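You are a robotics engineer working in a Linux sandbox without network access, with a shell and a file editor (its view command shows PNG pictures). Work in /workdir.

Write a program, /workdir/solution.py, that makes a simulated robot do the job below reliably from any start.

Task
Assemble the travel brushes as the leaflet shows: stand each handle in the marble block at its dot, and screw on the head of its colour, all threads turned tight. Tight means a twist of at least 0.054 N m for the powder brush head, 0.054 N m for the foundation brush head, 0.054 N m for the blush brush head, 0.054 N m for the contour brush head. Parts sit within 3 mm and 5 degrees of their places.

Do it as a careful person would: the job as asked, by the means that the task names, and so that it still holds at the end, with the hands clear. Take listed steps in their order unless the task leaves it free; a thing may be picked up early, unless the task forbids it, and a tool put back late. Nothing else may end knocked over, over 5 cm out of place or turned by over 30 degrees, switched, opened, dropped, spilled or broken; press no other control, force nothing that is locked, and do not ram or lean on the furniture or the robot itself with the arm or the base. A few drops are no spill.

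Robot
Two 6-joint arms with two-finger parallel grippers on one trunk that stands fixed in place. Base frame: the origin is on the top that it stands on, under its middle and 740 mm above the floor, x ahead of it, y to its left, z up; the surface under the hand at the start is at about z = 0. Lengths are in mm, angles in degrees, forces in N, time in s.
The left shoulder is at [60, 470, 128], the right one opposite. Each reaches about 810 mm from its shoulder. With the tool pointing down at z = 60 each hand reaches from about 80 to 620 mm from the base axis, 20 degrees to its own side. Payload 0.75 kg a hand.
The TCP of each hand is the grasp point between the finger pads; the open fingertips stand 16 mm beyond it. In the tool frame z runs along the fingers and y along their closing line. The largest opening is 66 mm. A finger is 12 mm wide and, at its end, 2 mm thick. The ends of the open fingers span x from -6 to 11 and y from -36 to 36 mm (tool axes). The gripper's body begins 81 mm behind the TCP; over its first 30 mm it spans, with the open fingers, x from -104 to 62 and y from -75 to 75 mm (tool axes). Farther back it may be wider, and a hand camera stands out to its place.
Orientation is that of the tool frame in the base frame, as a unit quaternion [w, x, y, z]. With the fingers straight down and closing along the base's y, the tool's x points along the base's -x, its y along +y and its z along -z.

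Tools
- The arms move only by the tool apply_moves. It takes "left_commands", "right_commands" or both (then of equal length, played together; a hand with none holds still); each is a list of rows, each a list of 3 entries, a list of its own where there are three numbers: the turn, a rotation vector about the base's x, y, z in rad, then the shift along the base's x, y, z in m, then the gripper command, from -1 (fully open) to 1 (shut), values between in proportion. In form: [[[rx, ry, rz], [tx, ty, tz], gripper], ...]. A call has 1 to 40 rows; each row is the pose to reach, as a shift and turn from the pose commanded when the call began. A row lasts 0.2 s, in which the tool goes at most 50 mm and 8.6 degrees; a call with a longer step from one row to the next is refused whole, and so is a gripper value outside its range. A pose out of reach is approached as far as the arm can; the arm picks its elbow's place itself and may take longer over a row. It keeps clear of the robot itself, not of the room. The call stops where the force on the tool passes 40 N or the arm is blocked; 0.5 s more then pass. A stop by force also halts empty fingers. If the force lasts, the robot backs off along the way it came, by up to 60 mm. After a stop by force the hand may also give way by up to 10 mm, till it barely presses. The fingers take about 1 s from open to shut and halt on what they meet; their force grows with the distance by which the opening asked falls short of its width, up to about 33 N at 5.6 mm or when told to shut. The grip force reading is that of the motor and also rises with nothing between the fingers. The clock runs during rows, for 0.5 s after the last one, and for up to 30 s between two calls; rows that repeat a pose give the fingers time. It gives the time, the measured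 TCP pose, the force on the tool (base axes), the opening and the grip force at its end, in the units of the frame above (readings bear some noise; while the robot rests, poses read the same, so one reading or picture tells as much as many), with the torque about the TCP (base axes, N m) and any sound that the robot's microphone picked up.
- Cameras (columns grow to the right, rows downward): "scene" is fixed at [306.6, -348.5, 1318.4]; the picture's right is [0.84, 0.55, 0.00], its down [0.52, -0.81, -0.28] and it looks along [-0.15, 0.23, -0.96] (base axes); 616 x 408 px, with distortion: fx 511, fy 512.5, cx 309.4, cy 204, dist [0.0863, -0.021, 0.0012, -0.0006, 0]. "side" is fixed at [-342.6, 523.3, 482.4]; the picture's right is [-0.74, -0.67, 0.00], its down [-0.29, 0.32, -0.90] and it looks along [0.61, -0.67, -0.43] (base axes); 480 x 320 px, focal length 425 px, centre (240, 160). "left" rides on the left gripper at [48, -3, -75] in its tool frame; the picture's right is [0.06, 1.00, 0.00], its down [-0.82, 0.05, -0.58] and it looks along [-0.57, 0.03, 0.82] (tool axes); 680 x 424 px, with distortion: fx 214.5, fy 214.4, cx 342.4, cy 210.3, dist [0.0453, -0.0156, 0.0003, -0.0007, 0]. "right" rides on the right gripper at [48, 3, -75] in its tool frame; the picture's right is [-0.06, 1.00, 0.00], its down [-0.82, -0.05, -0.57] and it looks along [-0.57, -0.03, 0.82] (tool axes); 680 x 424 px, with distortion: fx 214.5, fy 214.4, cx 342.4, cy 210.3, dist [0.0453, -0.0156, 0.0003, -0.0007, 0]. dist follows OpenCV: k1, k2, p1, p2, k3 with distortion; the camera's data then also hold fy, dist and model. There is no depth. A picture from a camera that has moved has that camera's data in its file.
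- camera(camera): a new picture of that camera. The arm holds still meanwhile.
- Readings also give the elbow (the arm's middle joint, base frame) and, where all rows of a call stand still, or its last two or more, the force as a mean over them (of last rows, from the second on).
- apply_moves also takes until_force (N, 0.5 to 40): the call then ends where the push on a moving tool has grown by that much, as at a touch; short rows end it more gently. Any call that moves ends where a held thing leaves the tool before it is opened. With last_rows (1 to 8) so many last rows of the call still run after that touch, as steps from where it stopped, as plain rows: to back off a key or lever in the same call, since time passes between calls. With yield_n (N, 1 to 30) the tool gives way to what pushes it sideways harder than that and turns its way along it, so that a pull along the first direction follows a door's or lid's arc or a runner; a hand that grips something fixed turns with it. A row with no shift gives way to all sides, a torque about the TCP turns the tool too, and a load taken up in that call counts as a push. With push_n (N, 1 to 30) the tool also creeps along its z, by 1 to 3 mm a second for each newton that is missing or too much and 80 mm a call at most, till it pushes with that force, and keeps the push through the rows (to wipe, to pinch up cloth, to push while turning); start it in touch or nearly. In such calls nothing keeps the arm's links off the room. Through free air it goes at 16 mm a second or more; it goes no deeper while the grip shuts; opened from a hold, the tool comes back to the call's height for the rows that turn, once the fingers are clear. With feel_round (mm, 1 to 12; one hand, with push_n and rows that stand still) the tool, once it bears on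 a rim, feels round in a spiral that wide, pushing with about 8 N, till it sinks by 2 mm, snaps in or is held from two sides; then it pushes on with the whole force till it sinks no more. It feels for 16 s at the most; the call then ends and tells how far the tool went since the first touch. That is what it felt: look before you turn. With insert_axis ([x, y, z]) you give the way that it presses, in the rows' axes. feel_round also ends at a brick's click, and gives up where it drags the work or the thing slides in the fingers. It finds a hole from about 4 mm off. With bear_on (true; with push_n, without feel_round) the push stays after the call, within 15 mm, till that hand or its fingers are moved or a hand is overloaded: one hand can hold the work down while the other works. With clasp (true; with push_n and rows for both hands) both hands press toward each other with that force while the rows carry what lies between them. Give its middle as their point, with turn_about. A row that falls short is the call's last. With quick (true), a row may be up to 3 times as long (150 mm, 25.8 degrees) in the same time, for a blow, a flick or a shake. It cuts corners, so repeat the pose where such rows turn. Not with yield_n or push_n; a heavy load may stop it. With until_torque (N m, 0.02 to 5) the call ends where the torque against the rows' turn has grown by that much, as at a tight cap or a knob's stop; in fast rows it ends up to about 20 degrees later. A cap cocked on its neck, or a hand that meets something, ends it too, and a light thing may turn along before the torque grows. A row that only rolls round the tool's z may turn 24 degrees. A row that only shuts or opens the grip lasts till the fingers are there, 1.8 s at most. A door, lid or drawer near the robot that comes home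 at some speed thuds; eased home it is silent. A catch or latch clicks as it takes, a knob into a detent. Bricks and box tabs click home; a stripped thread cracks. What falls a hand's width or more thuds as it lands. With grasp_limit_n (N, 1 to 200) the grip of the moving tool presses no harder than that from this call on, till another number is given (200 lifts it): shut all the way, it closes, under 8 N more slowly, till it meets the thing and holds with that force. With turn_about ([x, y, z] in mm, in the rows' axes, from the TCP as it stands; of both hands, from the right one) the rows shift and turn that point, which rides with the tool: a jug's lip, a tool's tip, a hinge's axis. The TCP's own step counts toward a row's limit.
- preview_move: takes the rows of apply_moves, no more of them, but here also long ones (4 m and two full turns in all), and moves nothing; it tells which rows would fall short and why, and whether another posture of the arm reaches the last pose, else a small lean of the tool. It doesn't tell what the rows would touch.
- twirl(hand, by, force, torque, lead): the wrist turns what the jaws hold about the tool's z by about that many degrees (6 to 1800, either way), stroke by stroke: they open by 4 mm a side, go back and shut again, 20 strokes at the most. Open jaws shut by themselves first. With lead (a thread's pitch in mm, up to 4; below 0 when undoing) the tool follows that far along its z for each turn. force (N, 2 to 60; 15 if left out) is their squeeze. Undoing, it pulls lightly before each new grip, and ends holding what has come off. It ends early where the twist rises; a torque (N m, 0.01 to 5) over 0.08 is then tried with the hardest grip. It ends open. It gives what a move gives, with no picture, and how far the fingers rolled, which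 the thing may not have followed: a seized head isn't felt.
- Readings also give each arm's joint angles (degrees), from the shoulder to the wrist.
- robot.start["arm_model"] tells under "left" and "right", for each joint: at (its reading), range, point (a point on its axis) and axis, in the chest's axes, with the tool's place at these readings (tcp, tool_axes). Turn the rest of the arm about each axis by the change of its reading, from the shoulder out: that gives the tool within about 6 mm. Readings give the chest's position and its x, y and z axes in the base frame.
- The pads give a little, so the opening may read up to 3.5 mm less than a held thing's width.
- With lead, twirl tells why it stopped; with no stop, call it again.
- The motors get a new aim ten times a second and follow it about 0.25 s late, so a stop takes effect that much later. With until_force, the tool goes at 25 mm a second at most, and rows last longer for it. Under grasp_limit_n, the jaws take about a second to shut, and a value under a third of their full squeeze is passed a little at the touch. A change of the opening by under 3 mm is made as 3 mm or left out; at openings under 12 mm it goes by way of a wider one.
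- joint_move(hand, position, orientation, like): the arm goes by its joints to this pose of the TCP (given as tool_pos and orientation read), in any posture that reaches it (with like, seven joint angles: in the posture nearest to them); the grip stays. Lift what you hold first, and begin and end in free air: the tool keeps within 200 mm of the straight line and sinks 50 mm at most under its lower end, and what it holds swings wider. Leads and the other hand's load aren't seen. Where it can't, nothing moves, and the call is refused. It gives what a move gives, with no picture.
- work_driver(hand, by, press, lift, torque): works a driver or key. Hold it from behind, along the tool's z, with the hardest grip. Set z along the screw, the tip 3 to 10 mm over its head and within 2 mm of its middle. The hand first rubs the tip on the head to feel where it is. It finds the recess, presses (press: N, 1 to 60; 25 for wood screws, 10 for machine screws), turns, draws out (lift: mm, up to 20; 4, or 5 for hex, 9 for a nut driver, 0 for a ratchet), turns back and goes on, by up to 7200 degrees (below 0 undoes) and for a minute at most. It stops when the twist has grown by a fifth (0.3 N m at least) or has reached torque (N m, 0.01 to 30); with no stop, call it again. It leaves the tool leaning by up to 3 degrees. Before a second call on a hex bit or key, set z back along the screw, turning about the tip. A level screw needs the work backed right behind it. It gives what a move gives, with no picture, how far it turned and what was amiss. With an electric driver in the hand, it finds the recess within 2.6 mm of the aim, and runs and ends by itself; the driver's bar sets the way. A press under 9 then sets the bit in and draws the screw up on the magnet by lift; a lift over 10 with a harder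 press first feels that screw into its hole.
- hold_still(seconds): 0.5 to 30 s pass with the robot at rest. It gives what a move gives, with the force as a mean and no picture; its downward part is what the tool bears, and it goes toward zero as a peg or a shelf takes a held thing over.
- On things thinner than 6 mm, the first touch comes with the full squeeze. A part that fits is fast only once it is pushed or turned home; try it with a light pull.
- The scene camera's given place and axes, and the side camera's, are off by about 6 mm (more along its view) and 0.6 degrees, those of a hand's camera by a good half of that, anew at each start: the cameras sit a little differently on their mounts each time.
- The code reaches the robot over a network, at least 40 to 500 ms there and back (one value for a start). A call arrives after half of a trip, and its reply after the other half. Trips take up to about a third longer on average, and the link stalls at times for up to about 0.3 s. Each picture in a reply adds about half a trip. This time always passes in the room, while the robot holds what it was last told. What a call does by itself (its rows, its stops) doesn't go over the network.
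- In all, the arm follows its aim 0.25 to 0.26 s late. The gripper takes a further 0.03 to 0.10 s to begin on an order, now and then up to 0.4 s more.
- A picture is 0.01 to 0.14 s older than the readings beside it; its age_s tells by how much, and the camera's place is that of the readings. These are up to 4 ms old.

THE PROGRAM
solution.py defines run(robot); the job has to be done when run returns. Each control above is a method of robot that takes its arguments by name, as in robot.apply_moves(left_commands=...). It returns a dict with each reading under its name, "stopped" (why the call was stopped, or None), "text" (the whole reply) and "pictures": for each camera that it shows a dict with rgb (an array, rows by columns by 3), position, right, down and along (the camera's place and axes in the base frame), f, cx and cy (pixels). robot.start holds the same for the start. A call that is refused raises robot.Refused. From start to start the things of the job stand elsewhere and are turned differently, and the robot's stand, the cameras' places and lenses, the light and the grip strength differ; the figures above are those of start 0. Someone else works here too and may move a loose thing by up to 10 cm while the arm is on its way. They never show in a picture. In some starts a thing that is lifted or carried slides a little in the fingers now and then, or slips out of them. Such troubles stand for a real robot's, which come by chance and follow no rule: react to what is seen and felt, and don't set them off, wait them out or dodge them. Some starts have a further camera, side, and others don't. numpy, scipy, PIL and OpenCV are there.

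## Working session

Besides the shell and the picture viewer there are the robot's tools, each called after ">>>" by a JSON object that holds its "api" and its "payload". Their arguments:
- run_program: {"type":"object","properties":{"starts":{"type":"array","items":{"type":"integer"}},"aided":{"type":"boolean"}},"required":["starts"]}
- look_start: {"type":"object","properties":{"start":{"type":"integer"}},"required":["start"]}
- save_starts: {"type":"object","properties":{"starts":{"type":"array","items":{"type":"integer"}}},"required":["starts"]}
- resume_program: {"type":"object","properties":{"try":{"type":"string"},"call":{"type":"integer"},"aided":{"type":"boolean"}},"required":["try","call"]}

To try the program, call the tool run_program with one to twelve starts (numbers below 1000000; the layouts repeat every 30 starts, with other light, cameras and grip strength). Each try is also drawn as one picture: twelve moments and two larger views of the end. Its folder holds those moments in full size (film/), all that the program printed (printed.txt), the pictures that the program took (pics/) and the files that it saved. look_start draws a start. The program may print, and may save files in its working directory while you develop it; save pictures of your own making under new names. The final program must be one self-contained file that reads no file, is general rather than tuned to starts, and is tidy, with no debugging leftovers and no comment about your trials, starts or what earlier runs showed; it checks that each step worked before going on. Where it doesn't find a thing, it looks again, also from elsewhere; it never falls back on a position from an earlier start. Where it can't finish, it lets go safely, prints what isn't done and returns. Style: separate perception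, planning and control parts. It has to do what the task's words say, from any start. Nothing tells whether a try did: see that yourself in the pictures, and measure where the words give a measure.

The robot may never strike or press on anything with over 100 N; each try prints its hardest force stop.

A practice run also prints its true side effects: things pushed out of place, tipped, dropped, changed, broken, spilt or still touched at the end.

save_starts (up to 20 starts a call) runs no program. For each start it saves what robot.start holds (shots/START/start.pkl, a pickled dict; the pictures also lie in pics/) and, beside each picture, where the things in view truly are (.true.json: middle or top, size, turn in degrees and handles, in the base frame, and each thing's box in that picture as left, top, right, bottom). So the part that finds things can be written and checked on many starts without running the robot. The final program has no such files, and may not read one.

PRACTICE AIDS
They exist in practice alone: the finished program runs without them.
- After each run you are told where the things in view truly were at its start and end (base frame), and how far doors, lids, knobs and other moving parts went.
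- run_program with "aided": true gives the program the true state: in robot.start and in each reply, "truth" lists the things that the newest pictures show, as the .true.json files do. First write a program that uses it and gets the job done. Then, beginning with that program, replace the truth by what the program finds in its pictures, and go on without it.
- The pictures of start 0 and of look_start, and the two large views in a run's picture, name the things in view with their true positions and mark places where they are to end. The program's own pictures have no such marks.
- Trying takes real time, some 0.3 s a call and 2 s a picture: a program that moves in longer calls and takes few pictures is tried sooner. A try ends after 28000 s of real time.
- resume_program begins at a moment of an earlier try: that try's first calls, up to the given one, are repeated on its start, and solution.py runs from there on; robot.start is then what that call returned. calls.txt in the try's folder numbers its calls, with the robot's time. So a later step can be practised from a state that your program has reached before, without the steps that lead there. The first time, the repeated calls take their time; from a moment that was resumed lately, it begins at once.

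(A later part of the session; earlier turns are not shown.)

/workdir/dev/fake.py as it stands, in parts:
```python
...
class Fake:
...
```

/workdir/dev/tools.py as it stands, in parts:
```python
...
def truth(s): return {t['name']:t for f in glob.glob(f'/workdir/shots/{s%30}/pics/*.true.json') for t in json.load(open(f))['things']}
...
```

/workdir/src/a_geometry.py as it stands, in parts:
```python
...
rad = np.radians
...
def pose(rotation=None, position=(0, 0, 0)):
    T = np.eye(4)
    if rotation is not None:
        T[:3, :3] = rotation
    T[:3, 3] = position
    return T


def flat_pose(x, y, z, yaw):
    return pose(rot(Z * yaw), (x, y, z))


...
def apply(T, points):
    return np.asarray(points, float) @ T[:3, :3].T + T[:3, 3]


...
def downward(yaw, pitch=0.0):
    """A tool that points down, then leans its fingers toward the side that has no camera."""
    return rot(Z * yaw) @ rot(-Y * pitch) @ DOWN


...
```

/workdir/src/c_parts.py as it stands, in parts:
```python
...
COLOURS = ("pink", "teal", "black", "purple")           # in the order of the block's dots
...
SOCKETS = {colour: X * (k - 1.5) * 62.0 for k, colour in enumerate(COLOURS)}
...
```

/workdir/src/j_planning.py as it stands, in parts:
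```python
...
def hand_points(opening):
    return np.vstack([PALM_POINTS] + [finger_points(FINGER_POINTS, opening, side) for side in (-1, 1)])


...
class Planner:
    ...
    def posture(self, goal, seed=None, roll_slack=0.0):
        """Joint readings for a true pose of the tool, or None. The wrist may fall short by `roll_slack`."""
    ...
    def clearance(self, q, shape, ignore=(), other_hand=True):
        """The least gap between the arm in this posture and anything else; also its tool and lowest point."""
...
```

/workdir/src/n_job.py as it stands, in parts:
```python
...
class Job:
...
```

```bash
cd /workdir && cat src/h_calibration.py src/h_tracking.py src/i_kinematics.py src/j_planning.py
```

```text
# ======================================================================================
# Perception: where the hands truly are
# ======================================================================================


def adjoint(T):
    """Takes a twist in the frame T to the frame that T is given in."""
    R, p = T[:3, :3], T[:3, 3]
    return np.block([[R, np.cross(p, R.T).T], [np.zeros((3, 3)), R]])


def whitener(covariance):
    return np.linalg.inv(np.linalg.cholesky(covariance))


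class ArmModel:
    """Corrects an arm's readings by joint offsets, sag under its weight, and the camera's seat."""

    DOUBT = np.r_[rad([1.5, 1.2, 1.5, 3.5, 3.5, 5.0]), rad([0.06, 0.08, 0.4])]

    def __init__(self, kinematics):
        self.kinematics = kinematics
        self.values = np.zeros(15)
        self.seat = None
        self.seat_whitener = None

    def set_seat(self, finger_fit, camera):
        self.seat = inverse(finger_fit.pose) @ camera
        self.seat_whitener = whitener(finger_fit.covariance + spread(0.3, 0.1))

    def correction(self, q, values=None, load=None):
        values = self.values if values is None else values
        load = self.kinematics.leverage(q) if load is None else load
        return values[:6] + load * [0, values[6], values[7], 0, values[8], 0]

    def tool(self, q, values=None, load=None):
        return self.kinematics.forward(q + self.correction(q, values, load))

    def mount(self, values=None):
        return twist((self.values if values is None else values)[9:]) @ self.seat

    def solve(self, goal, seed):
        """The joint readings at which the tool is truly at the goal, or None."""
        true = self.kinematics.solve(goal, seed + self.correction(seed))
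        return None if true is None else true - self.correction(true - self.values[:6])

    def prior_misfit(self, values):
        return np.r_[values[:9] / self.DOUBT, self.seat_whitener @ values[9:]]


class Calibration:
    """Fits both arm models to sightings of the block, which lies flat on the table."""

    def __init__(self, models):
        self.models = models
        self.sightings = []
        self.places = []

    def new_place(self, block):
        self.places.append(np.r_[block[:2, 3], heading(block[:3, 0])])

    def add(self, hand, view, fit):
        in_camera = inverse(view.camera) @ fit.pose
        to_block = adjoint(inverse(in_camera))
        covariance = fit.covariance + spread(0.15, 0.12) + to_block @ spread(0.4, 0.15) @ to_block.T
        load = self.models[hand].kinematics.leverage(view.joints)
        self.sightings.append((hand, view.joints, load, in_camera, whitener(covariance), len(self.places) - 1))

    def block(self):
        x, y, yaw = self.places[-1]
        return flat_pose(x, y, BLOCK_TOP, yaw)

    def refit(self):
        hands = list(self.models)

        def split(x):
            return dict(zip(hands, x[:30].reshape(2, 15))), x[30:].reshape(-1, 3)

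        def misfit(x):
            values, places = split(x)
            parts = [self.models[hand].prior_misfit(values[hand]) for hand in hands]
            for hand, q, load, in_camera, weight, place in self.sightings:
                model = self.models[hand]
                seen = model.tool(q, values[hand], load) @ model.mount(values[hand]) @ in_camera
                block = flat_pose(*places[place, :2], BLOCK_TOP, places[place, 2])
                parts.append(weight @ untwist(inverse(seen) @ block))
            return np.concatenate(parts)

        start = np.concatenate([self.models[hand].values for hand in hands] + self.places)
        result = least_squares(misfit, start, x_scale="jac", loss="soft_l1", f_scale=2.0, max_nfev=25, ftol=1e-4)
        values, places = split(result.x)
        for hand in hands:
            self.models[hand].values = values[hand]
        self.places = list(places)
        note("calibration", [np.r_[np.degrees(values[h][:9]), values[h][9:12]] for h in hands], places,  #DEV
             np.sqrt((result.fun[30:].reshape(-1, 6) ** 2).mean(1)))  #DEV
# ======================================================================================
# Perception: following things from picture to picture
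# ======================================================================================

SIZE_DOUBT = 0.02           # how far, as a share, the distance told by a part's apparent size may be off


def part_hulls(part):
    return [apply(part.pose, body) for body in part.bodies]


def hidden_by(view, parts, behind=None):
    """The pixels covered by those of these parts that are nearer than `behind`."""
    def distance(part):
        return np.linalg.norm(part.middle - view.camera[:3, 3])

    parts = [part for part in parts if part.pose is not None and part is not behind]
    nearer = [part for part in parts if behind is None or distance(part) < distance(behind)]
    return view.outline_mask([hull for part in nearer for hull in part_hulls(part)], 4)


def follow_part(view, part, doubt, hidden=None):
    """Look for a part near its pose. Gives the sighting, with pose and covariance weighed against the doubt."""
    prior = part.pose
    ray = part.middle - view.camera[:3, 3]
    scale = view.focal[0] / np.linalg.norm(ray)
    local_ray = np.r_[prior[:3, :3].T @ ray, 0, 0, 0]
    widened = doubt + SIZE_DOUBT ** 2 * np.outer(local_ray, local_ray) + spread(0.1, 0.1)
    plane = prior[:3, :3].T @ turn_onto(Z, unit(ray))[:, :2]
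    flat = plane.T @ widened[:3, :3] @ plane
    steps = np.stack(np.meshgrid(*[np.linspace(-3, 3, 21)] * 2), -1).reshape(-1, 2)
    offsets = steps @ (widened[:3, :3] @ plane @ np.linalg.inv(np.linalg.cholesky(flat)).T).T
    feet = apply(prior, offsets)
    scores = resemblance(view, part, feet, np.tile(prior[:3, 2], (len(feet), 1)), hidden)
    scores *= np.exp(-0.04 * (steps ** 2).sum(1))
    weights = np.maximum(scores - 0.8 * scores.max(), 1e-12)
    reach = min(3.0, 2 * np.sqrt(np.trace(flat)))
    reaches = tuple(max(2.0, scale * reach * share) for share in (1.0, 0.5, 0.25, 0.0))
    guesses = [prior, pose(prior[:3, :3], weights @ feet / weights.sum())]
    sighting = max((Sighting(view, part, guess, widened, reaches, hidden, prior) for guess in guesses),
                   key=lambda candidate: candidate.edges * (0.3 + candidate.colours))
    gain = doubt @ np.linalg.inv(widened)
    change = untwist(inverse(prior) @ sighting.pose)
    sighting.pose = prior @ twist(gain @ change)
    sighting.covariance = doubt - gain @ (widened - sighting.covariance) @ gain.T
    note("follow", part, f"{sighting.colours:.2f}/{sighting.edges:.2f}", "raw", change * [1, 1, 1, 57.3, 57.3, 57.3], "at", sighting.pose[:3, 3], "sd", np.sqrt(np.diag(sighting.covariance))[:3])  #DEV
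    return sighting


def follow_block(view, block, slack, parts):
    """Look for the block near its pose, or else anywhere."""
    filled = [part.colour for part in parts if part.in_place]
    hidden = hidden_by(view, parts)
    level = flat_pose(*block[:3, 3], heading(block[:3, 0]))
    reach = view.focal[0] * slack / np.linalg.norm(block[:3, 3] - view.camera[:3, 3])
    reaches = [r for r in (24, 16, 10, 6) if r < 2.5 * reach] + [4, 3, 2, 2]
    fit = fit_block(view, level, spread(slack, [1.0, 1.0, 2.0]), reaches, filled, hidden)
    note("block", fit and (fit.matched, round(fit.share, 2), untwist(inverse(block) @ fit.pose) * [1, 1, 1, 57.3, 57.3, 57.3], fit.pose[:3, 3]))  #DEV
    return fit or search_block(view, filled)


def search_held(view, part, hold):
    """Find a part between the pads, however far it has swung and slid in their plane."""
    def sight(guess, reaches):
        to_part = adjoint(inverse(guess) @ view.tool)
        return Sighting(view, part, guess, to_part @ spread([5.0, 0.3, 5.0], [0.3, 4.0, 0.3]) @ to_part.T, reaches)

    sightings = []
    for swing in rad(np.arange(-60, 61, 6)):
        poses = np.array([view.tool @ pose(rot(Y * swing), (x, 0, z + 8)) @ shifted(hold, -8 * Z)
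                          for x in range(-14, 15, 2) for z in range(-14, 15, 2)])
        scores = resemblance(view, part, poses[:, :3, 3], poses[:, :3, 2])
        weights = np.maximum(scores - 0.85 * scores.max(), 1e-12)
        sightings.append(sight(pose(poses[0, :3, :3], weights @ poses[:, :3, 3] / weights.sum()), (12, 8, 5, 3, 2)))
    sightings.sort(key=lambda sighting: -sighting.merit)
    return max((sight(sighting.pose, (8, 5, 3, 2, 2)) for sighting in sightings[:4]),
               key=lambda sighting: sighting.edges * (0.3 + sighting.colours))
# ======================================================================================
# Planning: the arm's kinematics
# ======================================================================================

MOVING_JOINTS = [0, 1, 3, 4, 5, 6]
TURN_WEIGHT = np.array([1, 1, 1, 200, 200, 200.0])


class Kinematics:
    """One arm as its motors read it."""

    def __init__(self, model, chest):
        self.home = rad(np.array(model["at"])[MOVING_JOINTS])
        self.limits = rad(np.array(model["range"])[MOVING_JOINTS])
        self.points = np.array(model["point"])[MOVING_JOINTS] + chest
        self.axes = unit(np.array(model["axis"])[MOVING_JOINTS])
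        self.tool = pose(nearest_rotation(np.array(model["tool_axes"]).T), np.array(model["tcp"]) + chest)
        self.shoulder = self.points[1]

    def chain(self, q):
        """The tool's pose, and each joint's axis and a point on it."""
        R, t = np.eye(3), np.zeros(3)
        axes, points = np.empty((6, 3)), np.empty((6, 3))
        for j in range(6):
            axes[j], points[j] = R @ self.axes[j], R @ self.points[j] + t
            R = R @ rot(self.axes[j] * (q[j] - self.home[j]))
            t = points[j] - R @ self.points[j]
        return pose(R, t) @ self.tool, axes, points

    def forward(self, q):
        return self.chain(q)[0]

    def jacobian(self, q, point=(0, 0, 0)):
        """The tool's pose, and how a point of the tool shifts and turns with each joint."""
        T, axes, points = self.chain(q)
        return T, np.vstack([np.cross(axes, apply(T, point) - points).T, axes.T])

    def solve(self, goal, seed):
        """The joints nearest to the seed that put the tool at the goal, or None."""
        q = np.array(seed, float)
        for _ in range(60):
            T, J = self.jacobian(q)
            error = pose_error(goal, T) * TURN_WEIGHT
            if np.abs(error).max() < 0.005:
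                return q
            J = J * TURN_WEIGHT[:, None]
            step = np.linalg.solve(J.T @ J + 4 * np.eye(6), J.T @ error)
            q += step * min(1.0, 0.3 / np.abs(step).max())
        return None

    def leverage(self, q):
        """Rough gravity load on each joint, in N m."""
        T, axes, points = self.chain(q)
        centres = np.vstack([(points[1:5] + points[2:6]) / 2, apply(T, [-10, 0, -100])])
        weights = np.array([7.8, 4.9, 3.9, 1.5, 6.9])
        load = np.zeros(6)
        for j in range(1, 6):
            moment = weights[j - 1:] @ (centres[j - 1:] - points[j])
            load[j] = (moment[0] * axes[j, 1] - moment[1] * axes[j, 0]) / 1000
        return load


def pose_error(goal, T):
    """Shift and turn, in base axes, that take pose T to the goal."""
    return np.r_[goal[:3, 3] - T[:3, 3], rotvec(goal[:3, :3] @ T[:3, :3].T)]
# ======================================================================================
# Planning: what stands where, and clear ways between
# ======================================================================================

SIDE = {"left": 1, "right": -1}
ELBOW_ROOM = {"left": 595.0, "right": 670.0}        # how far to its side an upper arm may lean back
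POST = (np.array([0.0, 0.0, 0.0]), np.array([-110.0, 0.0, 450.0]), 45.0)
TRAVEL_HEIGHT = 125.0


def dotted(*corners, spacing=14.0):
    """Points along a chain of straight lines."""
    corners = np.array(corners, float)
    return np.vstack([np.linspace(a, b, int(np.linalg.norm(b - a) / spacing) + 2)
                      for a, b in zip(corners, corners[1:])])


FINGER_POINTS = np.vstack([
    dotted([8.6, 1, 16.5], [15, 17, -18], [20, 31, -46], [22, 42, -46], [22, 42, -81]),
    dotted([-1.5, 1, 16], [-19, 17, -32], [-30, 31, -60], [-30, 42, -60], [-30, 42, -81])])
PALM_POINTS = np.vstack(
    [dotted([-104, s * 35, z], [-40, s * 75, z], [30, s * 75, z], [69, s * 25, z], [69, 0, z])
     for s in (-1, 1) for z in (-81, -120)]
    + [dotted([-104, y, -81], [60, y, -81]) for y in (-30, 0, 30)]
    + [dotted([66, -22, -62], [66, 22, -62]), ring(40, 8, -160), ring(40, 8, -200)])


def capsule_distance(points, a, b, radius):
    share = np.clip((points - a) @ (b - a) / ((b - a) @ (b - a)), 0, 1)
    return np.linalg.norm(points - a - share[:, None] * (b - a), axis=1) - radius


def box_distance(excess):
    return np.linalg.norm(np.maximum(excess, 0), axis=1) + np.minimum(excess.max(1), 0)


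class Table:
    """The things on the table, as last seen."""

    def __init__(self):
        self.block = None
        self.leaflet = None
        self.handles = {colour: Handle(colour) for colour in LEAFLET_ORDER}
        self.heads = {colour: Head(colour) for colour in LEAFLET_ORDER}
        self.parts = [*self.handles.values(), *self.heads.values()]

    def place_of(self, part):
        """The pose in which a part is to end."""
        height = -SOCKET_DEPTH + (0.0 if isinstance(part, Handle) else COLLAR_TOP)
        return self.block @ pose(None, SOCKETS[part.colour] + Z * height)

    def set_block(self, block):
        self.block = block
        for part in self.parts:
            if part.in_place:
                part.pose = self.place_of(part)

    def may_hold(self, places):
        """Which of these places are on the table and neither in the block nor behind the leaflet."""
        possible = (np.abs(places[:, :2] - (260, 0)) < (300, 520)).all(1)
        possible &= (np.abs(apply(inverse(self.block), places)[:, :2]) > np.add(BLOCK_HALF, 4)).any(1)
        if self.leaflet is not None:
            local = apply(inverse(self.leaflet), places)
            possible &= (local[:, 0] < 5) | (np.abs(local[:, 1]) > LEAFLET_HALF + local[:, 0])
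        return possible

    def distance(self, points, ignore=()):
        """How near these points come to anything."""
        distances = [points[:, 2], capsule_distance(points, *POST)]
        if self.block is not None:
            local = apply(inverse(self.block), points)
            distances.append(box_distance(np.c_[np.abs(local[:, :2]) - BLOCK_HALF, local[:, 2]]))
        if self.leaflet is not None:
            local = apply(inverse(self.leaflet), points)
            distances.append(box_distance(np.c_[local @ unit(np.cross(LEAFLET_RISE, Y)),
                                                np.abs(local[:, 1]) - LEAFLET_HALF, local[:, 2] - LEAFLET_RISE[2]]))
        for part in self.parts:
            if part.pose is not None and part not in ignore:
                ends = apply(part.pose, [Z * 8, Z * (part.length - 8)])
                distances.append(capsule_distance(points, *ends, part.radius + 2))
        return min(distance.min() for distance in distances)


def hand_points(opening):
    return np.vstack([PALM_POINTS] + [finger_points(FINGER_POINTS, opening, side) for side in (-1, 1)])


def swing(start, goal):
    """Joint readings evenly from one posture to another."""
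    count = int(np.max(np.abs(goal - start) / rad([4, 4, 5, 7, 7, 7]))) + 1
    return [start + (goal - start) * k / count for k in range(1, count + 1)]


class Planner:
    """Finds postures and routes for one arm that keep clear of the table's things and of the other hand."""

    def __init__(self, arm, other, table):
        self.arm, self.other, self.table = arm, other, table

    def posture(self, goal, seed=None, roll_slack=0.0):
        """Joint readings for a true pose of the tool, or None. The wrist may fall short by `roll_slack`."""
        limits = self.arm.kinematics.limits + rad([[2, -2], [2, -2], [10, -2], [2, -2], [3, -3], [2, -2]])
        if seed is None:
            side = SIDE[self.arm.hand]
            bearing = -side * heading(goal[:3, 3] - self.arm.kinematics.shoulder)
            seed = np.r_[bearing, rad([5, 95, 0, 80]), wrap(bearing + side * heading(-goal[:3, 0]))]
        q = self.arm.model.solve(goal, seed)
        if q is None:
            return None
        q[5] = wrap(q[5])
        within = np.clip(q, *limits.T)
        return within if np.all(np.abs(within - q) <= [0, 0, 0, 0, 0, roll_slack]) else None

    def shape(self, opening=None):
        """Points of the hand and of what it holds, in the tool frame."""
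        arm = self.arm
        points = hand_points(arm.opening if opening is None else opening)
        if arm.held is not None:
            rims = [ring(arm.held.radius, 6, z) for z in np.linspace(0, arm.held.length, 5)]
            points = np.vstack([points, apply(arm.hold, np.vstack(rims))])
        return points

    def clearance(self, q, shape, ignore=(), other_hand=True):
        """The least gap between the arm in this posture and anything else; also its tool and lowest point."""
        arm, other = self.arm, self.other
        tool = arm.model.tool(q)
        points = apply(tool, shape)
        back = 15 * np.cos(q[1]) - 310 * np.sin(q[1])
        side = SIDE[arm.hand]
        elbow = side * (arm.kinematics.shoulder[1] + back * np.sin(q[0])) + 45 * abs(np.cos(q[0]))
        gap = min(self.table.distance(points, [*ignore, arm.held, other.held]), ELBOW_ROOM[arm.hand] - elbow)
        if other_hand and np.linalg.norm(tool[:3, 3] - self.other_tool[:3, 3]) < 450:
            gap = min(gap, cdist(points, apply(self.other_tool, hand_points(other.opening))).min() - 5)
        return gap, tool[:3, 3], points[:, 2].min()

    @property
    def other_tool(self):
        return self.other.tool

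    def detours(self, q):
        """Postures from which this one is well approached."""
        tool = self.arm.model.tool(q)
        outward = unit((tool[:3, 3] - self.arm.kinematics.shoulder) * [1, 1, 0])
        across = np.cross(Z, outward)
        found = [q]
        for up, out, aside, lean in ((45, 0, 0, 0), (110, 0, 0, 0), (70, 45, 0, 0), (140, 90, 0, 0), (45, 0, 0, 15),
                                     (110, 0, 0, 30), (10, -20, 80, 0), (10, -20, -80, 0)):
            goal = pose(rot(-across * rad(lean)) @ tool[:3, :3], tool[:3, 3] + Z * up + outward * out + across * aside)
            via = self.posture(goal, q, rad(10))
            if via is not None and abs(via[5] - q[5]) < 1:
                found.append(via)
        return found

    def route(self, goal, ignore=()):
        """A clear path of joint readings to this posture. It keeps high between its ends."""
        start, shape = self.arm.joints, self.shape()
        ends = [self.clearance(q, shape, ignore) for q in (start, goal)]
        least = min(ends[0][0], ends[1][0], 8.0) - 3.0
        legs = {}

        def leg(a, b):
            key = a.tobytes() + b.tobytes()
            if key not in legs:
                path, shortfall = swing(a, b), 0.0
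                for q in path:
                    gap, place, low = self.clearance(q, shape, ignore)
                    wanted = min(25.0, *(end[0] + 0.2 * np.linalg.norm(place - end[1]) for end in ends))
                    height = min(TRAVEL_HEIGHT, *(end[2] + 0.7 * np.linalg.norm((place - end[1])[:2]) for end in ends))
                    shortfall = max(shortfall, wanted - gap, (height - low) / 4, np.inf if gap < least else 0)
                    if shortfall == np.inf:
                        break
                legs[key] = (path if np.any(a != b) else [], shortfall)
            return legs[key]

        def length(stops):
            return sum(len(swing(a, b)) for a, b in zip(stops, stops[1:]))

        best, best_cost = None, np.inf
        arrivals = self.detours(goal)
        for stops in sorted(([start, a, b, goal] for a in self.detours(start) for b in arrivals), key=length):
            if length(stops) >= best_cost:
                break
            paths, shortfalls = zip(*(leg(a, b) for a, b in zip(stops, stops[1:])))
            cost = length(stops) + 3 * max(shortfalls)
            if cost < best_cost:
                best, best_cost = sum(paths, []), cost
        if best is None:
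            raise Trouble(f"the {self.arm.hand} arm has no clear way")
        note("route", self.arm.hand, len(best), best_cost, [round(e[0], 1) for e in ends], np.degrees(goal), level=2)  #DEV
        return best or [goal]

    def vantage(self, target, yaw, pitch, distance, least_gap=20.0):
        """The posture whose camera sees the target clear of the fingers, or None."""
        R = downward(yaw, pitch)
        q = self.posture(pose(R, target - R @ (np.array([48.0, 0, -75]) + unit([-0.25, 0, 1]) * distance)))
        return q if q is not None and self.clearance(q, self.shape())[0] >= least_gap else None
```

```bash
cd /workdir && cat dev/x_common.py dev/exp8.py dev/exp7.py dev/build.py dev/ed.py dev/tools.py; cat dev/t_fake.py dev/fake.py
```

```text
def from_truth(job):
    T=truths(job.robot.start)
    for p in job.table.parts:
        t=T[true_name(p)]; c=np.array(t['centre'])
        if isinstance(p,Handle):
            h=rot(Z*rad(t['yaw']+90))@X; p.pose=part_pose(c-h*42.5,h)
        else: p.pose=part_pose(np.r_[c[:2],4.],Z)
        p.doubt=resting_doubt(p,p.pose,2.0)
def state(job,R,head,tag,look=True):
    h=job.table.handles[head.colour]
    note(tag,'foot',apply(inverse(h.pose)@R.tool,R.hold[:3,3])-Z*78,'j6',np.degrees(R.joints[5]),'lag6',np.degrees(R.aim-R.joints)[5],'F',R.reply['right_contact_force'],'Mz',R.reply['right_torque'][2],R.opening,R.reply['right_finger_force'],R.reply.get('sound',''),R.reply.get('sounds',''))
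    if look:
        T=truths(job.robot.camera(camera='right')); note('   ',*[(t['centre'],t['yaw'],t['tilt'],t['foot_top_z']) for t in (T.get(true_name(head)),T.get(true_name(h))) if t])
def run(robot):
    try: run1(robot)
    except Exception:
        import traceback; note(traceback.format_exc())
def run1(robot):
    job=restore(robot,SAVED); L,R=job.arms; head=job.table.heads['teal']; yaw=heading(-R.tool[:3,0]); h=job.table.handles['teal']
    head.doubt=spread(2,.5)
    for k in range(4):
        R.move(job.stud_pose(R,yaw,14,0,0)@pose(None,X*-12),step=8); job.see_stud(R,1.5)
        ok=job.enter_stud(R,yaw); T=truths(job.robot.camera(camera='right'))
        if T[true_name(head)]['foot_top_z'][0]<91: break
        R.move(job.stud_pose(R,yaw,8),step=5)
    else: return
    def centre():
        top=pose(downward(heading(-R.tool[:3,0])),apply(h.pose,Z*(80+22))); R.move(top); R.settle(top)
    def opn(): R.grip=1-2*32/66; R.play([R.aim]*2)
    R.set_opening(32); centre(); state(job,R,head,'open')
    for stroke in range(6):
        R.roll_to(rad(-160)); R.look(); R.grip=1.; R.play([R.aim]*2,grasp_limit_n=17)
        try: R.roll_to(rad(160),rad(15),until_torque=.06); stop=False
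        except Stopped: stop=True
        state(job,R,head,f'turned {stop}'); opn()
        if stop:
            R.take_aim(); centre(); ms=[]
            if R.aim[5]>rad(100): R.roll_to(rad(60))
            for k in range(4):
                R.grip=1.; R.play([R.aim]*2); R.roll_to(R.aim[5]+rad(12),rad(5)); ms.append(R.reply['right_torque'][2]); state(job,R,head,'check',k in(0,3)); opn()
            if np.mean(ms)>.09: break
    checkpoint(job,'tight')
    for limit in (4,6,8,10,12,15):
        R.grip=1.; R.play([R.aim]*3,grasp_limit_n=limit); R.roll_to(R.aim[5]-rad(14),rad(4)); state(job,R,head,f'undo {limit}'); opn()
def run1(robot):
    job=restore(robot,SAVED); L,R=job.arms; head=job.table.heads['teal']; yaw=heading(-R.tool[:3,0])
    R.roll_to(rad(-160)); state(job,R,head,'back'); note([k for k in R.reply if not k.startswith(('left','right'))]); yaw=heading(-R.tool[:3,0])
    R.move(job.over_stud(R,yaw,-5),step=2,rest=2); state(job,R,head,'pressed'); R.look()
    for stroke,limit in enumerate((30,8,8,8,8,12,18,33)):
        if stroke:
            R.grip=1-2*30/66; R.play([R.aim]*3); state(job,R,head,'open'); R.roll_to(rad(-160)); R.look(); R.grip=1.; R.play([R.aim]*4,grasp_limit_n=limit); state(job,R,head,f'SHUT {limit}',False)
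        for a in (-130,-80,0,80,160) if stroke==0 else (-80,0,80,160):
            R.roll_to(rad(a)); state(job,R,head,'turn')
            if 'sound' in R.reply['text'] or 'heard' in R.reply['text']: note(R.reply['text'][-200:])
    R.set_opening(34); R.held=None; R.move(backed(R.tool,65),step=15); R.look(); state(job,R,head,'left')
import glob,sys,re
def source(extra=(),final=False):
    parts=[open(f).read() for f in sorted(glob.glob('/workdir/src/*.py'))+list(extra)]
    if final: parts=[''.join(l for l in p.splitlines(True) if not l.rstrip().endswith('#DEV')) for p in parts]
    return '\n\n'.join(p.strip('\n')+'\n' for p in parts if p.strip())
def load():
    g={}
    for f in sorted(glob.glob('/workdir/src/*.py')): exec(compile(open(f).read(),f,'exec'),g)
    g['note']=lambda *a,level=1: print(*a) if level<=g.get('LEVEL',1) else None
    import pickle,cv2
    def load_view(run,n):
        d=pickle.load(open(f'/workdir/runs/{run}/v{n:03d}.pkl','rb')); rgb=cv2.imdecode(d['png'],1)
        v=g['View'](dict(rgb=rgb,f=d['focal'][0],fy=d['focal'][1],cx=d['centre'][0],cy=d['centre'][1],dist=d['lens'],right=d['camera'][:3,0],down=d['camera'][:3,1],along=d['camera'][:3,2],position=d['camera'][:3,3]))
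        v.tool=d['tool']; v.joints=d['joints']; v.opening=d['opening']; v.bgr=rgb[...,::-1].copy(); v.hand=d['hand']; v.number=n; v.white=d.get('white',v.white); v.d=d
        v.hidden=v.outline_mask(g['finger_hulls'](v.tool,v.opening)); return v
    g['load_view']=load_view
    return g
if __name__=='__main__':
    import base64,zlib
    a=sys.argv[1:]; s=source([x for x in a if x.endswith('.py')],'final' in a)
    for x in a:
        if x.endswith('.pkl'): s+='\nSAVED=%r\n'%base64.b64encode(zlib.compress(open(x,'rb').read()))
    open('/workdir/solution.py','w').write(s)
def sub(f,a,b):
    f='/workdir/'+f; s=open(f).read(); assert s.count(a)==1,(f,a,s.count(a)); open(f,'w').write(s.replace(a,b))
def between(f,a,b,new):
    f='/workdir/'+f; s=open(f).read(); i=s.index(a); j=s.index(b,i) if b else len(s); open(f,'w').write(s[:i]+new+s[j:])
import sys; sys.path.insert(0,'/workdir/dev')
import build,cv2,numpy as np,json,pickle,glob
from mont import mont
g=build.load(); globals().update(g)
def truth(s): return {t['name']:t for f in glob.glob(f'/workdir/shots/{s%30}/pics/*.true.json') for t in json.load(open(f))['things']}
HEADN=dict(pink='powder',teal='foundation',black='blush',purple='contour')
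def overlay(v,T,edges,size=420,reach=2,hidden=None,pad=12):
    px=v.project(apply(T,edges.points)); f,n,ins,fd=locate_edges(v,T,edges,reach,hidden)
    ok=v.shows(px,None) | True
    lo=np.maximum(px.min(0)-pad,0); hi=np.minimum(px.max(0)+pad,[680,424]); c=(lo+hi)/2; s=size/max(hi-lo)
    M=np.array([[s,0,size/2-s*c[0]],[0,s,size/2-s*c[1]]])
    im=cv2.warpAffine(v.bgr,M,(size,size),flags=cv2.INTER_CUBIC)
    P=lambda p:tuple(np.round((M@np.r_[p,1])*4).astype(int))
    for p,q,a,b in zip(px,f,ins,fd):
        if a: cv2.circle(im,P(p),5,(0,255,0) if b and np.linalg.norm(p-q)<.7 else (0,0,255),-1,cv2.LINE_AA,2)
        if b and np.linalg.norm(p-q)>=.7: cv2.line(im,P(p),P(q),(0,255,255),1,cv2.LINE_AA,2)
    return im
def eye_of(v,T): return apply(inverse(T),v.camera[:3,3])
def lying(c,yaw):
    h=rot(Z*rad(yaw))@X; return pose(np.c_[Z,np.cross(h,Z),h],np.array(c)-h*42.5)
def part_of(v,kind,colour):
    for k,c,P,D,ip in v.d['parts']:
        if k==kind and c==colour:
            p=(Handle if k=='Handle' else Head)(c); p.pose,p.doubt,p.in_place=P,D,ip; return p
def crop(v,box,s=4):
    return cv2.resize(v.bgr[box[1]:box[3],box[0]:box[2]],None,fx=s,fy=s,interpolation=cv2.INTER_CUBIC)
import re
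def followed(run):
    """(view number, kind, colour) of each follow in a run's log"""
    out=[];n=None
    for l in open(f'/workdir/runs/{run}/log.txt'):
        m=re.search(r'view (\d+)',l); n=int(m[1]) if m else n
        m=re.search(r'follow the (\w+) (\w+)',l)
        if m and (n,m[2].capitalize(),m[1]) not in out: out.append((n,m[2].capitalize(),m[1]))
    return out
def show_fits(items,cols=6,size=280):
    """the pose as it stood at the next view, drawn on each view"""
    ims=[];lab=[]
    for run,n in items:
        v=load_view(run,n); k,c=[f[1:] for f in followed(run) if f[0]==n][-1]
        try: w=load_view(run,n+1)
        except FileNotFoundError: w=v
        p=part_of(w,k,c)
        if c in v.d['held'] and k.lower() in v.d['held']: p.pose=v.tool@inverse(w.tool)@p.pose if w.hand==v.hand else part_of(v,k,c).pose
        ims.append(overlay(v,p.pose,part_edges(p)(eye_of(v,p.pose)),size)); lab.append(n)
    mont(ims,cols,'/workdir/view/m.png',1,lab)
def moves(run):
    out=[]
    with open(f'/workdir/runs/{run}/moves.pkl','rb') as f:
        while True:
            try: out.append(pickle.load(f))
            except EOFError: return out
def plot(series,size=(500,330),title=''):
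    """series: (xs, ys, colour, joined)"""
    im=np.full((size[1],size[0],3),255,np.uint8); A=np.vstack([np.c_[s[0],s[1]] for s in series]); lo,hi=A.min(0),A.max(0); lo,hi=lo-.06*(hi-lo)-1e-6,hi+.06*(hi-lo)+1e-6
    P=lambda x,y:(int((x-lo[0])/(hi[0]-lo[0])*size[0]),int((hi[1]-y)/(hi[1]-lo[1])*size[1]))
    for ax in(0,1):
        r=(hi[ax]-lo[ax])/6; st=10**np.floor(np.log10(r)); st*=min((1,2,5,10),key=lambda k:abs(k*st-r))
        for t in np.arange(np.ceil(lo[ax]/st),hi[ax]/st)*st:
            a,b=(P(t,lo[1]),P(t,hi[1])) if ax==0 else (P(lo[0],t),P(hi[0],t)); cv2.line(im,a,b,(220,220,220)); cv2.putText(im,f'{t:.3g}',(a[0]+2,a[1]-3),0,.38,(0,0,0))
    for xs,ys,c,j in series:
        pts=[P(x,y) for x,y in zip(xs,ys)]
        for p in pts: cv2.circle(im,p,2,c,-1)
        if j: cv2.polylines(im,[np.array(pts)],False,c)
    cv2.putText(im,title,(50,16),0,.5,(0,0,0)); return im
"""Runs an experiment's motions on the stand-in with perception stubbed out."""
import sys,time; from fake import *
import os; os.chdir('/tmp')
exec(open('/workdir/'+sys.argv[1]).read(),g)
g['keep']=lambda *a:None; g['checkpoint']=lambda *a:None; g['LEVEL']=int(os.environ.get('LEVEL',0))
class J(g['Job']):
    def get_bearings(s):
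        T=truths(s.robot.start); B=T['marble block']; s.table.block=flat_pose(*B['centre'][:2],36,rad(B['yaw'])); L=T['leaflet']; s.table.leaflet=flat_pose(*L['centre'][:2],0,rad(L['yaw']+90))@pose(None,[-96,0,0])
        for a in s.arms:
            a.model.seat=pose(None,[48,0,-75]); a.friction=lambda q:(np.zeros(6),np.zeros(6)); s.park(a)
    def see_part(s,*a): pass
    def see_held(s,*a): pass
    def see_block(s,*a): pass
    def shut_on(s,arm,part):
        so=arm.set_opening; arm.set_opening=lambda o:so(2*part.radius-1); print('gap',arm.hand,part,round(arm.planner.clearance(arm.joints,arm.planner.shape(),[part])[0]),np.degrees(arm.joints).round()); super().shut_on(arm,part); arm.set_opening=so
g['Job']=J
for n in sys.argv[2:]:
    f=Fake(int(n)); t=time.time()
    try: g['run'](f)
    except Trouble as e: print('TROUBLE',e)
    print(n,'sim',round(f.t),'cpu',round(time.time()-t))
"""A kinematic stand-in for the robot: catches crashes in planning code."""
from tools import *
class Fake:
    class Refused(Exception): pass
    def __init__(s,n):
        s.start=pickle.load(open(f'/workdir/shots/{n}/start.pkl','rb')); s.state=dict(s.start); s.start['truth']=list(truth(n).values())
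        s.K={h:Kinematics(s.start['arm_model'][h],np.array(s.start['chest position'])) for h in('left','right')}
        s.q={h:s.K[h].home.copy() for h in s.K}; s.t=0
    def reply(s):
        for h in s.K:
            T=s.K[h].forward(s.q[h]); x,y,z,w=Rotation.from_matrix(T[:3,:3]).as_quat()
            s.state.update({h+'_tool_pos':T[:3,3],h+'_orientation':[w,x,y,z],h+'_joint angles':np.insert(np.degrees(s.q[h]),2,0)})
        s.state['time']=s.t; return dict(s.state)
    def joint_move(s,hand,position,orientation,like): return s.reply()
    def apply_moves(s,**k):
        for h in s.K:
            if h+'_commands' in k:
                T=s.K[h].forward(s.q[h])
                for r,t,gr in k[h+'_commands']: s.q[h]=s.K[h].solve(pose(rot(r)@T[:3,:3],T[:3,3]+np.array(t)*1000),s.q[h]); s.t+=.2
                s.state[h+'_opening']=33*(1-gr)
        s.t+=.7; return dict(s.reply(),stopped=None,text="")
    def twirl(s,**k): return dict(s.reply(),stopped="x",text="")
    def camera(s,camera): return dict(pictures={camera:s.start['pictures'][camera]})
```

View /workdir/start0/pics/000_scene.png

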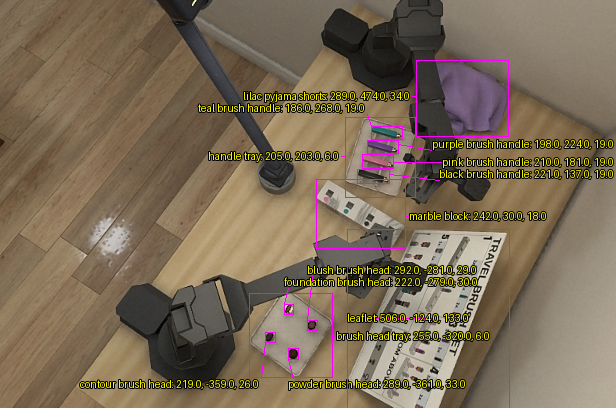

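```bash
cd /workdir && cut -c1-230 runs/022_start20/log.txt | grep -v "^[0-9]*   " | head -90; cat dev/t_search.py; cat shots/0/pics/000_scene.true.json | head -c 3000
```

```text
323  follow the teal head 0.70/0.97 raw [-1.4  -0.65  1.92 -0.21  0.21  0.  ] at [172.89 -30.85 109.81] sd [0.75 0.36 1.43]
323  follow the teal head 0.68/0.97 raw [-0.92 -0.46  0.39 -0.54  0.76  0.  ] at [172.91 -30.88 109.06] sd [1.08 0.47 2.55]
323  hold  [ 0.57 -0.18 23.65] [ -0.02   0.17 -57.3 ]
323  block (142, 0.82, array([ 0.07,  0.1 , -0.03, -0.25, -0.04,  0.02]), array([204.82, -32.54,  36.2 ]))
323  follow the teal handle 0.05/0.64 raw [-0.32 -1.19  2.48  0.49  0.01 -0.99] at [174.75 -41.48   8.65] sd [0.35 0.27 0.31]
330  enter [0.01 1.83 5.  ] [-1.3   1.03  0.74] [ 0.13 -3.91 -3.16] [ 1.21 -1.5  -5.56] [-4.4, -17.4, -4.0]
333  open foot [0.14 0.06 0.57] j6 -30.21 lag6 -0.1 F [5.2, 18.9, -0.2] Mz -0.01 31.7 0.0  
345  turned False foot [-1.85  0.37  2.37] j6 159.36 lag6 0.64 F [3.2, 11.3, -0.1] Mz 0.0 18.9 13.4  
360  turned False foot [-1.82 -0.03  4.32] j6 159.37 lag6 0.63 F [0.7, -0.9, -4.1] Mz 0.02 19.2 13.9  
372  turned False foot [-2.09  0.05  5.49] j6 159.78 lag6 0.22 F [1.6, -0.7, -1.1] Mz 0.02 19.6 13.7  
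382  STOPPED right stopped in row 11 (right hand): the torque grew by the amount asked; the commanded pose is now the measured on [0.6, 2.7, 1.0] [ 76.95  19.25  85.6   -1.81  71.49 -11.32]
382  turned True foot [-1.18 -0.88  6.31] j6 -11.32 lag6 0.0 F [0.6, 2.7, 1.0] Mz -0.03 19.8 13.5  
392  check foot [-0.01 -1.63  1.06] j6 0.12 lag6 0.57 F [-2.7, -12.3, 0.4] Mz 0.13 19.4 13.9  
396  check foot [-0.01 -1.44  1.29] j6 11.99 lag6 0.7 F [-1.0, -2.7, 1.5] Mz 0.21 19.2 14.1  
401  check foot [ 0.14 -1.29  1.29] j6 23.89 lag6 0.8 F [-1.8, -5.2, 0.2] Mz 0.18 19.2 13.6  
405  check foot [ 0.31 -1.21  1.5 ] j6 35.58 lag6 1.11 F [-0.2, 0.6, 2.9] Mz 0.17 19.4 13.8  
406  CHECKPOINT tight call 256
410  undo 4 foot [ 0.63 -1.29  1.41] j6 22.93 lag6 -0.24 F [-2.4, -4.9, -0.2] Mz -0.01 19.8 4.2  
415  undo 6 foot [ 1.11 -0.81  1.39] j6 9.18 lag6 -0.49 F [-0.3, 2.0, 4.2] Mz -0.06 19.8 5.8  
419  undo 8 foot [ 0.65 -0.47  1.13] j6 -4.81 lag6 -0.5 F [0.9, -0.7, 1.4] Mz -0.06 19.6 6.5  
424  undo 10 foot [ 0.51 -0.18  0.6 ] j6 -18.71 lag6 -0.6 F [-0.8, -0.1, 0.9] Mz -0.06 19.4 9.2  
428  undo 12 foot [ 0.53 -0.24  0.41] j6 -32.51 lag6 -0.8 F [0.1, 5.6, 3.0] Mz -0.14 19.2 10.6  
432  undo 15 foot [ 0.57 -0.98  0.06] j6 -46.82 lag6 -0.49 F [-4.3, -10.0, -0.2] Mz -0.07 19.1 13.4  
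import sys; sys.path.insert(0,'/workdir/dev')
from tools import *
import time,re
bad=[]
for s in (1,3,6,11,13,17,19,20,24,28):
    run=f'009_start{s}'; n=len(glob.glob(f'runs/{run}/v*.pkl')); T=truth(s)
    tb=Table(); B=T['marble block']; tb.block=flat_pose(*B['centre'][:2],36,rad(B['yaw'])); L=T['leaflet']; tb.leaflet=flat_pose(*L['centre'][:2],0,rad(L['yaw']+90))@pose(None,[-96,0,0])
    for k in range(n-4,n+1):
        v=load_view(run,k); out=[]; t=time.time()
        for c in COLOURS:
            for part,st,name in ((Handle(c),False,c+' brush handle'),(Head(c),True,HEADN[c]+' brush head')):
                r=search_part(v,part,st,tb.may_hold); tc=np.array(T[name]['centre'])
                mine=(v.hand=='left')==(not st)
                vis=v.shows(v.project(tc[None]-(Z*20 if st else 0)))[0]
                if r is None:
                    if mine: out.append('None' if vis else '-')
                    continue
                part.pose=r.pose; e=part.middle-tc; wrong=np.linalg.norm(e[:2])>22 or (not st and r.pose[0,2]<0)
                if mine or (wrong and r.merit>.12): out.append(f"{c[:2]}{'WRONG'+type(part).__name__ if wrong else ''} {r.colours:.2f}/{r.edges:.2f}"+(f" z{e[2]:.0f}" if not wrong else ''))
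                if (wrong and r.merit>.12) or (mine and r.merit<.35): bad.append(overlay(v,r.pose,part_edges(part)(eye_of(v,r.pose)),200,pad=20))
        (v.hand=='left' or 'WRONG' in str(out)) and print(s,k,v.hand[0],' | '.join(out))
mont(bad[:45],9,'view/m.png',1,list(range(45)))
{"time_s": 0.0, "things": [{"name": "marble block", "centre": [242.0, 30.0, 18.0], "size": [236.0, 60.0, 36.0], "yaw": 1.0, "tilt": 0, "foot_top_z": [0.0, 36.0], "box": [316, 179, 405, 248]}, {"name": "pink brush handle", "centre": [210.0, 181.0, 19.0], "size": [16.0, 16.0, 85.0], "yaw": -75.0, "tilt": 90, "foot_top_z": [11.0, 27.0], "box": [362, 154, 393, 168]}, {"name": "teal brush handle", "centre": [186.0, 268.0, 19.0], "size": [16.0, 16.0, 85.0], "yaw": -75.0, "tilt": 90, "foot_top_z": [11.0, 27.0], "box": [371, 126, 402, 139]}, {"name": "black brush handle", "centre": [221.0, 137.0, 19.0], "size": [16.0, 16.0, 85.0], "yaw": -75.0, "tilt": 90, "foot_top_z": [11.0, 27.0], "box": [357, 169, 389, 183]}, {"name": "purple brush handle", "centre": [198.0, 224.0, 19.0], "size": [16.0, 16.0, 85.0], "yaw": -75.0, "tilt": 90, "foot_top_z": [11.0, 27.0], "box": [367, 140, 398, 153]}, {"name": "powder brush head", "centre": [289.0, -361.0, 33.0], "size": [25.0, 24.0, 57.0], "yaw": -91.0, "tilt": 0, "foot_top_z": [4.0, 61.0], "box": [288, 348, 298, 359]}, {"name": "foundation brush head", "centre": [222.0, -279.0, 30.0], "size": [25.0, 22.0, 52.0], "yaw": -91.0, "tilt": 0, "foot_top_z": [4.0, 56.0], "box": [284, 304, 293, 314]}, {"name": "blush brush head", "centre": [292.0, -281.0, 29.0], "size": [25.0, 22.0, 50.0], "yaw": -91.0, "tilt": 0, "foot_top_z": [4.0, 55.0], "box": [307, 320, 317, 330]}, {"name": "contour brush head", "centre": [219.0, -359.0, 26.0], "size": [25.0, 22.0, 45.0], "yaw": -91.0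, "tilt": 0, "foot_top_z": [4.0, 49.0], "box": [265, 332, 275, 342]}, {"name": "leaflet", "centre": [506.0, -124.0, 133.0], "size": [420.0, 193.0, 265.0], "yaw": -84.0, "tilt": 0, "foot_top_z": [0.0, 265.0], "box": [347, 229, 509, 411]}, {"name": "handle tray", "centre": [205.0, 203.0, 6.0], "size": [200.0, 150.0, 11.0], "yaw": -75.0, "tilt": 0, "foot_top_z": [0.0, 11.0], "box": [345, 117, 415, 197]}, {"name": "brush head tray", "centre": [255.0, -320.0, 6.0], "size": [160.0, 150.0, 11.0], "yaw": -91.0, "tilt": 0, "foot_top_z": [0.0, 11.0], "box": [249, 293, 332, 377]}, {"name": "lilac pyjama shorts", "centre": [289.0, 474.0, 34.0], "corners": [[184.0, 529.0, 1.0], [215.0, 381.0, 34.0], [438.0, 436.0, 2.0], [413.0, 555.0, 3.0]], "top_z": 115.0, "own_corners": [[279.0, 428.0, 1.0], [408.0, 437.0, 1.0], [408.0, 541.0, 5.0], [259.0, 567.0, 2.0]], "lies_open": 0.18, "neck": [365.0, 494.0, 1.0], "box": [416, 60, 508, 136]}]}
```

```bash
cd /workdir
cat > dev/reach.py <<'E'
import sys; from fake import *
g['LEVEL']=0
for n in range(30):
    f=Fake(n); job=Job(f); T=truth(n); B=T['marble block']; job.table.block=flat_pose(*B['centre'][:2],36,rad(B['yaw'])); L=T['leaflet']; job.table.leaflet=flat_pose(*L['centre'][:2],0,rad(L['yaw']+90))@pose(None,[-96,0,0])
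    out=[]
    for c in COLOURS:
        s=apply(job.table.block,SOCKETS[c]); d=[np.linalg.norm((s-a.kinematics.shoulder)[:2]) for a in job.arms]
        arm=job.right if d[1]<540 or d[1]<d[0] else job.left
        gaps=[]
        for yaw in rad(np.arange(0,360,20)):
            q=arm.planner.posture(pose(downward(yaw),np.r_[s[:2],108]),None,rad(10))
            gaps.append(-99 if q is None else arm.planner.clearance(q,hand_points(32),other_hand=False)[0])
        out.append(f'{d[0]:.0f}/{d[1]:.0f}{arm.hand[0]} g{min(gaps):.0f}')
    print(n,B['centre'][:2],B['yaw'],' | '.join(out),[k for k in T if 'brush' not in k and k not in('marble block','leaflet','handle tray')],[T[k]['centre'][:2] for k in T if 'brush' not in k and k not in('marble block','leaflet','handle tray')])
E
cd dev && python3 reach.py
```

```text
0 [242.0, 30.0] 1.0 451/506r g42 | 466/522r g26 | 488/544l g55 | 517/572l g50 ['lilac pyjama shorts'] [[289.0, 474.0]]
1 [252.0, -60.0] 108.0 657/390r g55 | 595/431r g55 | 533/476r g55 | 471/524r g23 ['lilac pyjama shorts'] [[339.0, 474.0]]
2 [252.0, -50.0] -30.0 486/480r g55 | 531/466r g55 | 578/460r g55 | 629/462r g55 ['lilac pyjama shorts'] [[339.0, 474.0]]
3 [206.0, 140.0] -179.0 406/657l g55 | 374/636l g55 | 350/620l g55 | 336/611l g55 ['lilac pyjama shorts'] [[289.0, 574.0]]
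4 [269.0, -60.0] -64.0 477/521r g26 | 539/479r g55 | 601/442r g55 | 662/411r g55 [] []
5 [283.0, -25.0] 41.0 577/413r g55 | 553/469r g55 | 535/527r g25 | 524/585l g55 [] []
6 [223.0, 38.0] 72.0 538/440r g55 | 486/502r g46 | 438/564l g55 | 394/626l g55 ['lilac pyjama shorts'] [[289.0, 574.0]]
7 [227.0, -28.0] -174.0 553/521r g32 | 533/487r g55 | 519/459r g55 | 513/439r g30 ['lilac pyjama shorts'] [[289.0, 474.0]]
8 [279.0, 23.0] 142.0 583/525r g33 | 526/533r g19 | 470/548l g55 | 416/569l g55 ['lilac pyjama shorts'] [[339.0, 524.0]]
9 [217.0, -24.0] 20.0 530/420r g28 | 521/454r g55 | 518/493r g55 | 523/537r g14 ['lilac pyjama shorts'] [[289.0, 474.0]]
10 [263.0, -65.0] 14.0 569/399r g55 | 569/433r g55 | 577/474r g55 | 591/518r g39 ['lilac pyjama shorts'] [[339.0, 474.0]]
11 [230.0, -13.0] -168.0 532/543l g55 | 517/505r g44 | 509/472r g55 | 508/445r g34 ['lilac pyjama shorts'] [[289.0, 474.0]]
12 [256.0, 13.0] 138.0 583/497r g55 | 526/511r g39 | 469/533r g14 | 415/560l g55 [] []
13 [272.0, 22.0] 171.0 553/566l g49 | 514/544l g55 | 479/529r g18 | 450/521r g27 [] []
14 [233.0, -57.0] -103.0 477/540r g7 | 528/478r g55 | 581/417r g55 | 636/357r g55 ['lilac pyjama shorts'] [[289.0, 474.0]]
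15 [286.0, -60.0] -83.0 487/546l g55 | 546/494r g55 | 606/443r g55 | 666/397r g55 ['lilac pyjama shorts'] [[339.0, 474.0]]
16 [200.0, -36.0] -80.0 433/540l g55 | 494/484r g55 | 556/429r g55 | 618/376r g55 ['lilac pyjama shorts'] [[289.0, 474.0]]
17 [283.0, 44.0] 53.0 527/470r g55 | 495/530r g18 | 468/590l g55 | 449/651l g55 ['lilac pyjama shorts'] [[339.0, 574.0]]
18 [238.0, 41.0] -143.0 450/620l g55 | 458/567l g55 | 473/516r g32 | 496/467r g53 ['lilac pyjama shorts'] [[289.0, 524.0]]
19 [294.0, -58.0] -64.0 485/532r g16 | 547/492r g55 | 609/457r g55 | 671/428r g55 ['lilac pyjama shorts'] [[339.0, 474.0]]
20 [209.0, -31.0] 16.0 530/418r g19 | 523/447r g55 | 524/482r g55 | 532/522r g29 ['lilac pyjama shorts'] [[289.0, 474.0]]
21 [229.0, -47.0] -92.0 458/544l g55 | 515/485r g55 | 573/426r g55 | 632/369r g55 ['lilac pyjama shorts'] [[289.0, 474.0]]
22 [228.0, -70.0] 140.0 646/416r g55 | 592/426r g55 | 540/444r g55 | 490/470r g46 ['lilac pyjama shorts'] [[289.0, 474.0]]
23 [237.0, -69.0] -130.0 524/528r g23 | 552/468r g55 | 584/409r g55 | 621/350r g55 [] []
24 [264.0, -64.0] -84.0 482/535r g12 | 542/481r g55 | 602/429r g55 | 662/380r g55 [] []
25 [202.0, -48.0] 117.0 628/386r g55 | 568/424r g55 | 507/467r g55 | 446/515r g34 ['lilac pyjama shorts'] [[289.0, 474.0]]
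26 [205.0, -41.0] -32.0 467/483r g16 | 509/461r g55 | 555/447r g55 | 603/441r g55 [] []
27 [246.0, -48.0] -91.0 464/548l g55 | 521/490r g55 | 579/433r g55 | 638/377r g55 ['lilac pyjama shorts'] [[289.0, 474.0]]
28 [205.0, 106.0] 4.0 374/572l g32 | 383/585l g55 | 402/604l g55 | 429/629l g55 ['lilac pyjama shorts'] [[289.0, 574.0]]
29 [259.0, -40.0] -95.0 466/562l g55 | 520/503r g46 | 575/445r g55 | 632/388r g55 ['lilac pyjama shorts'] [[289.0, 474.0]]
```

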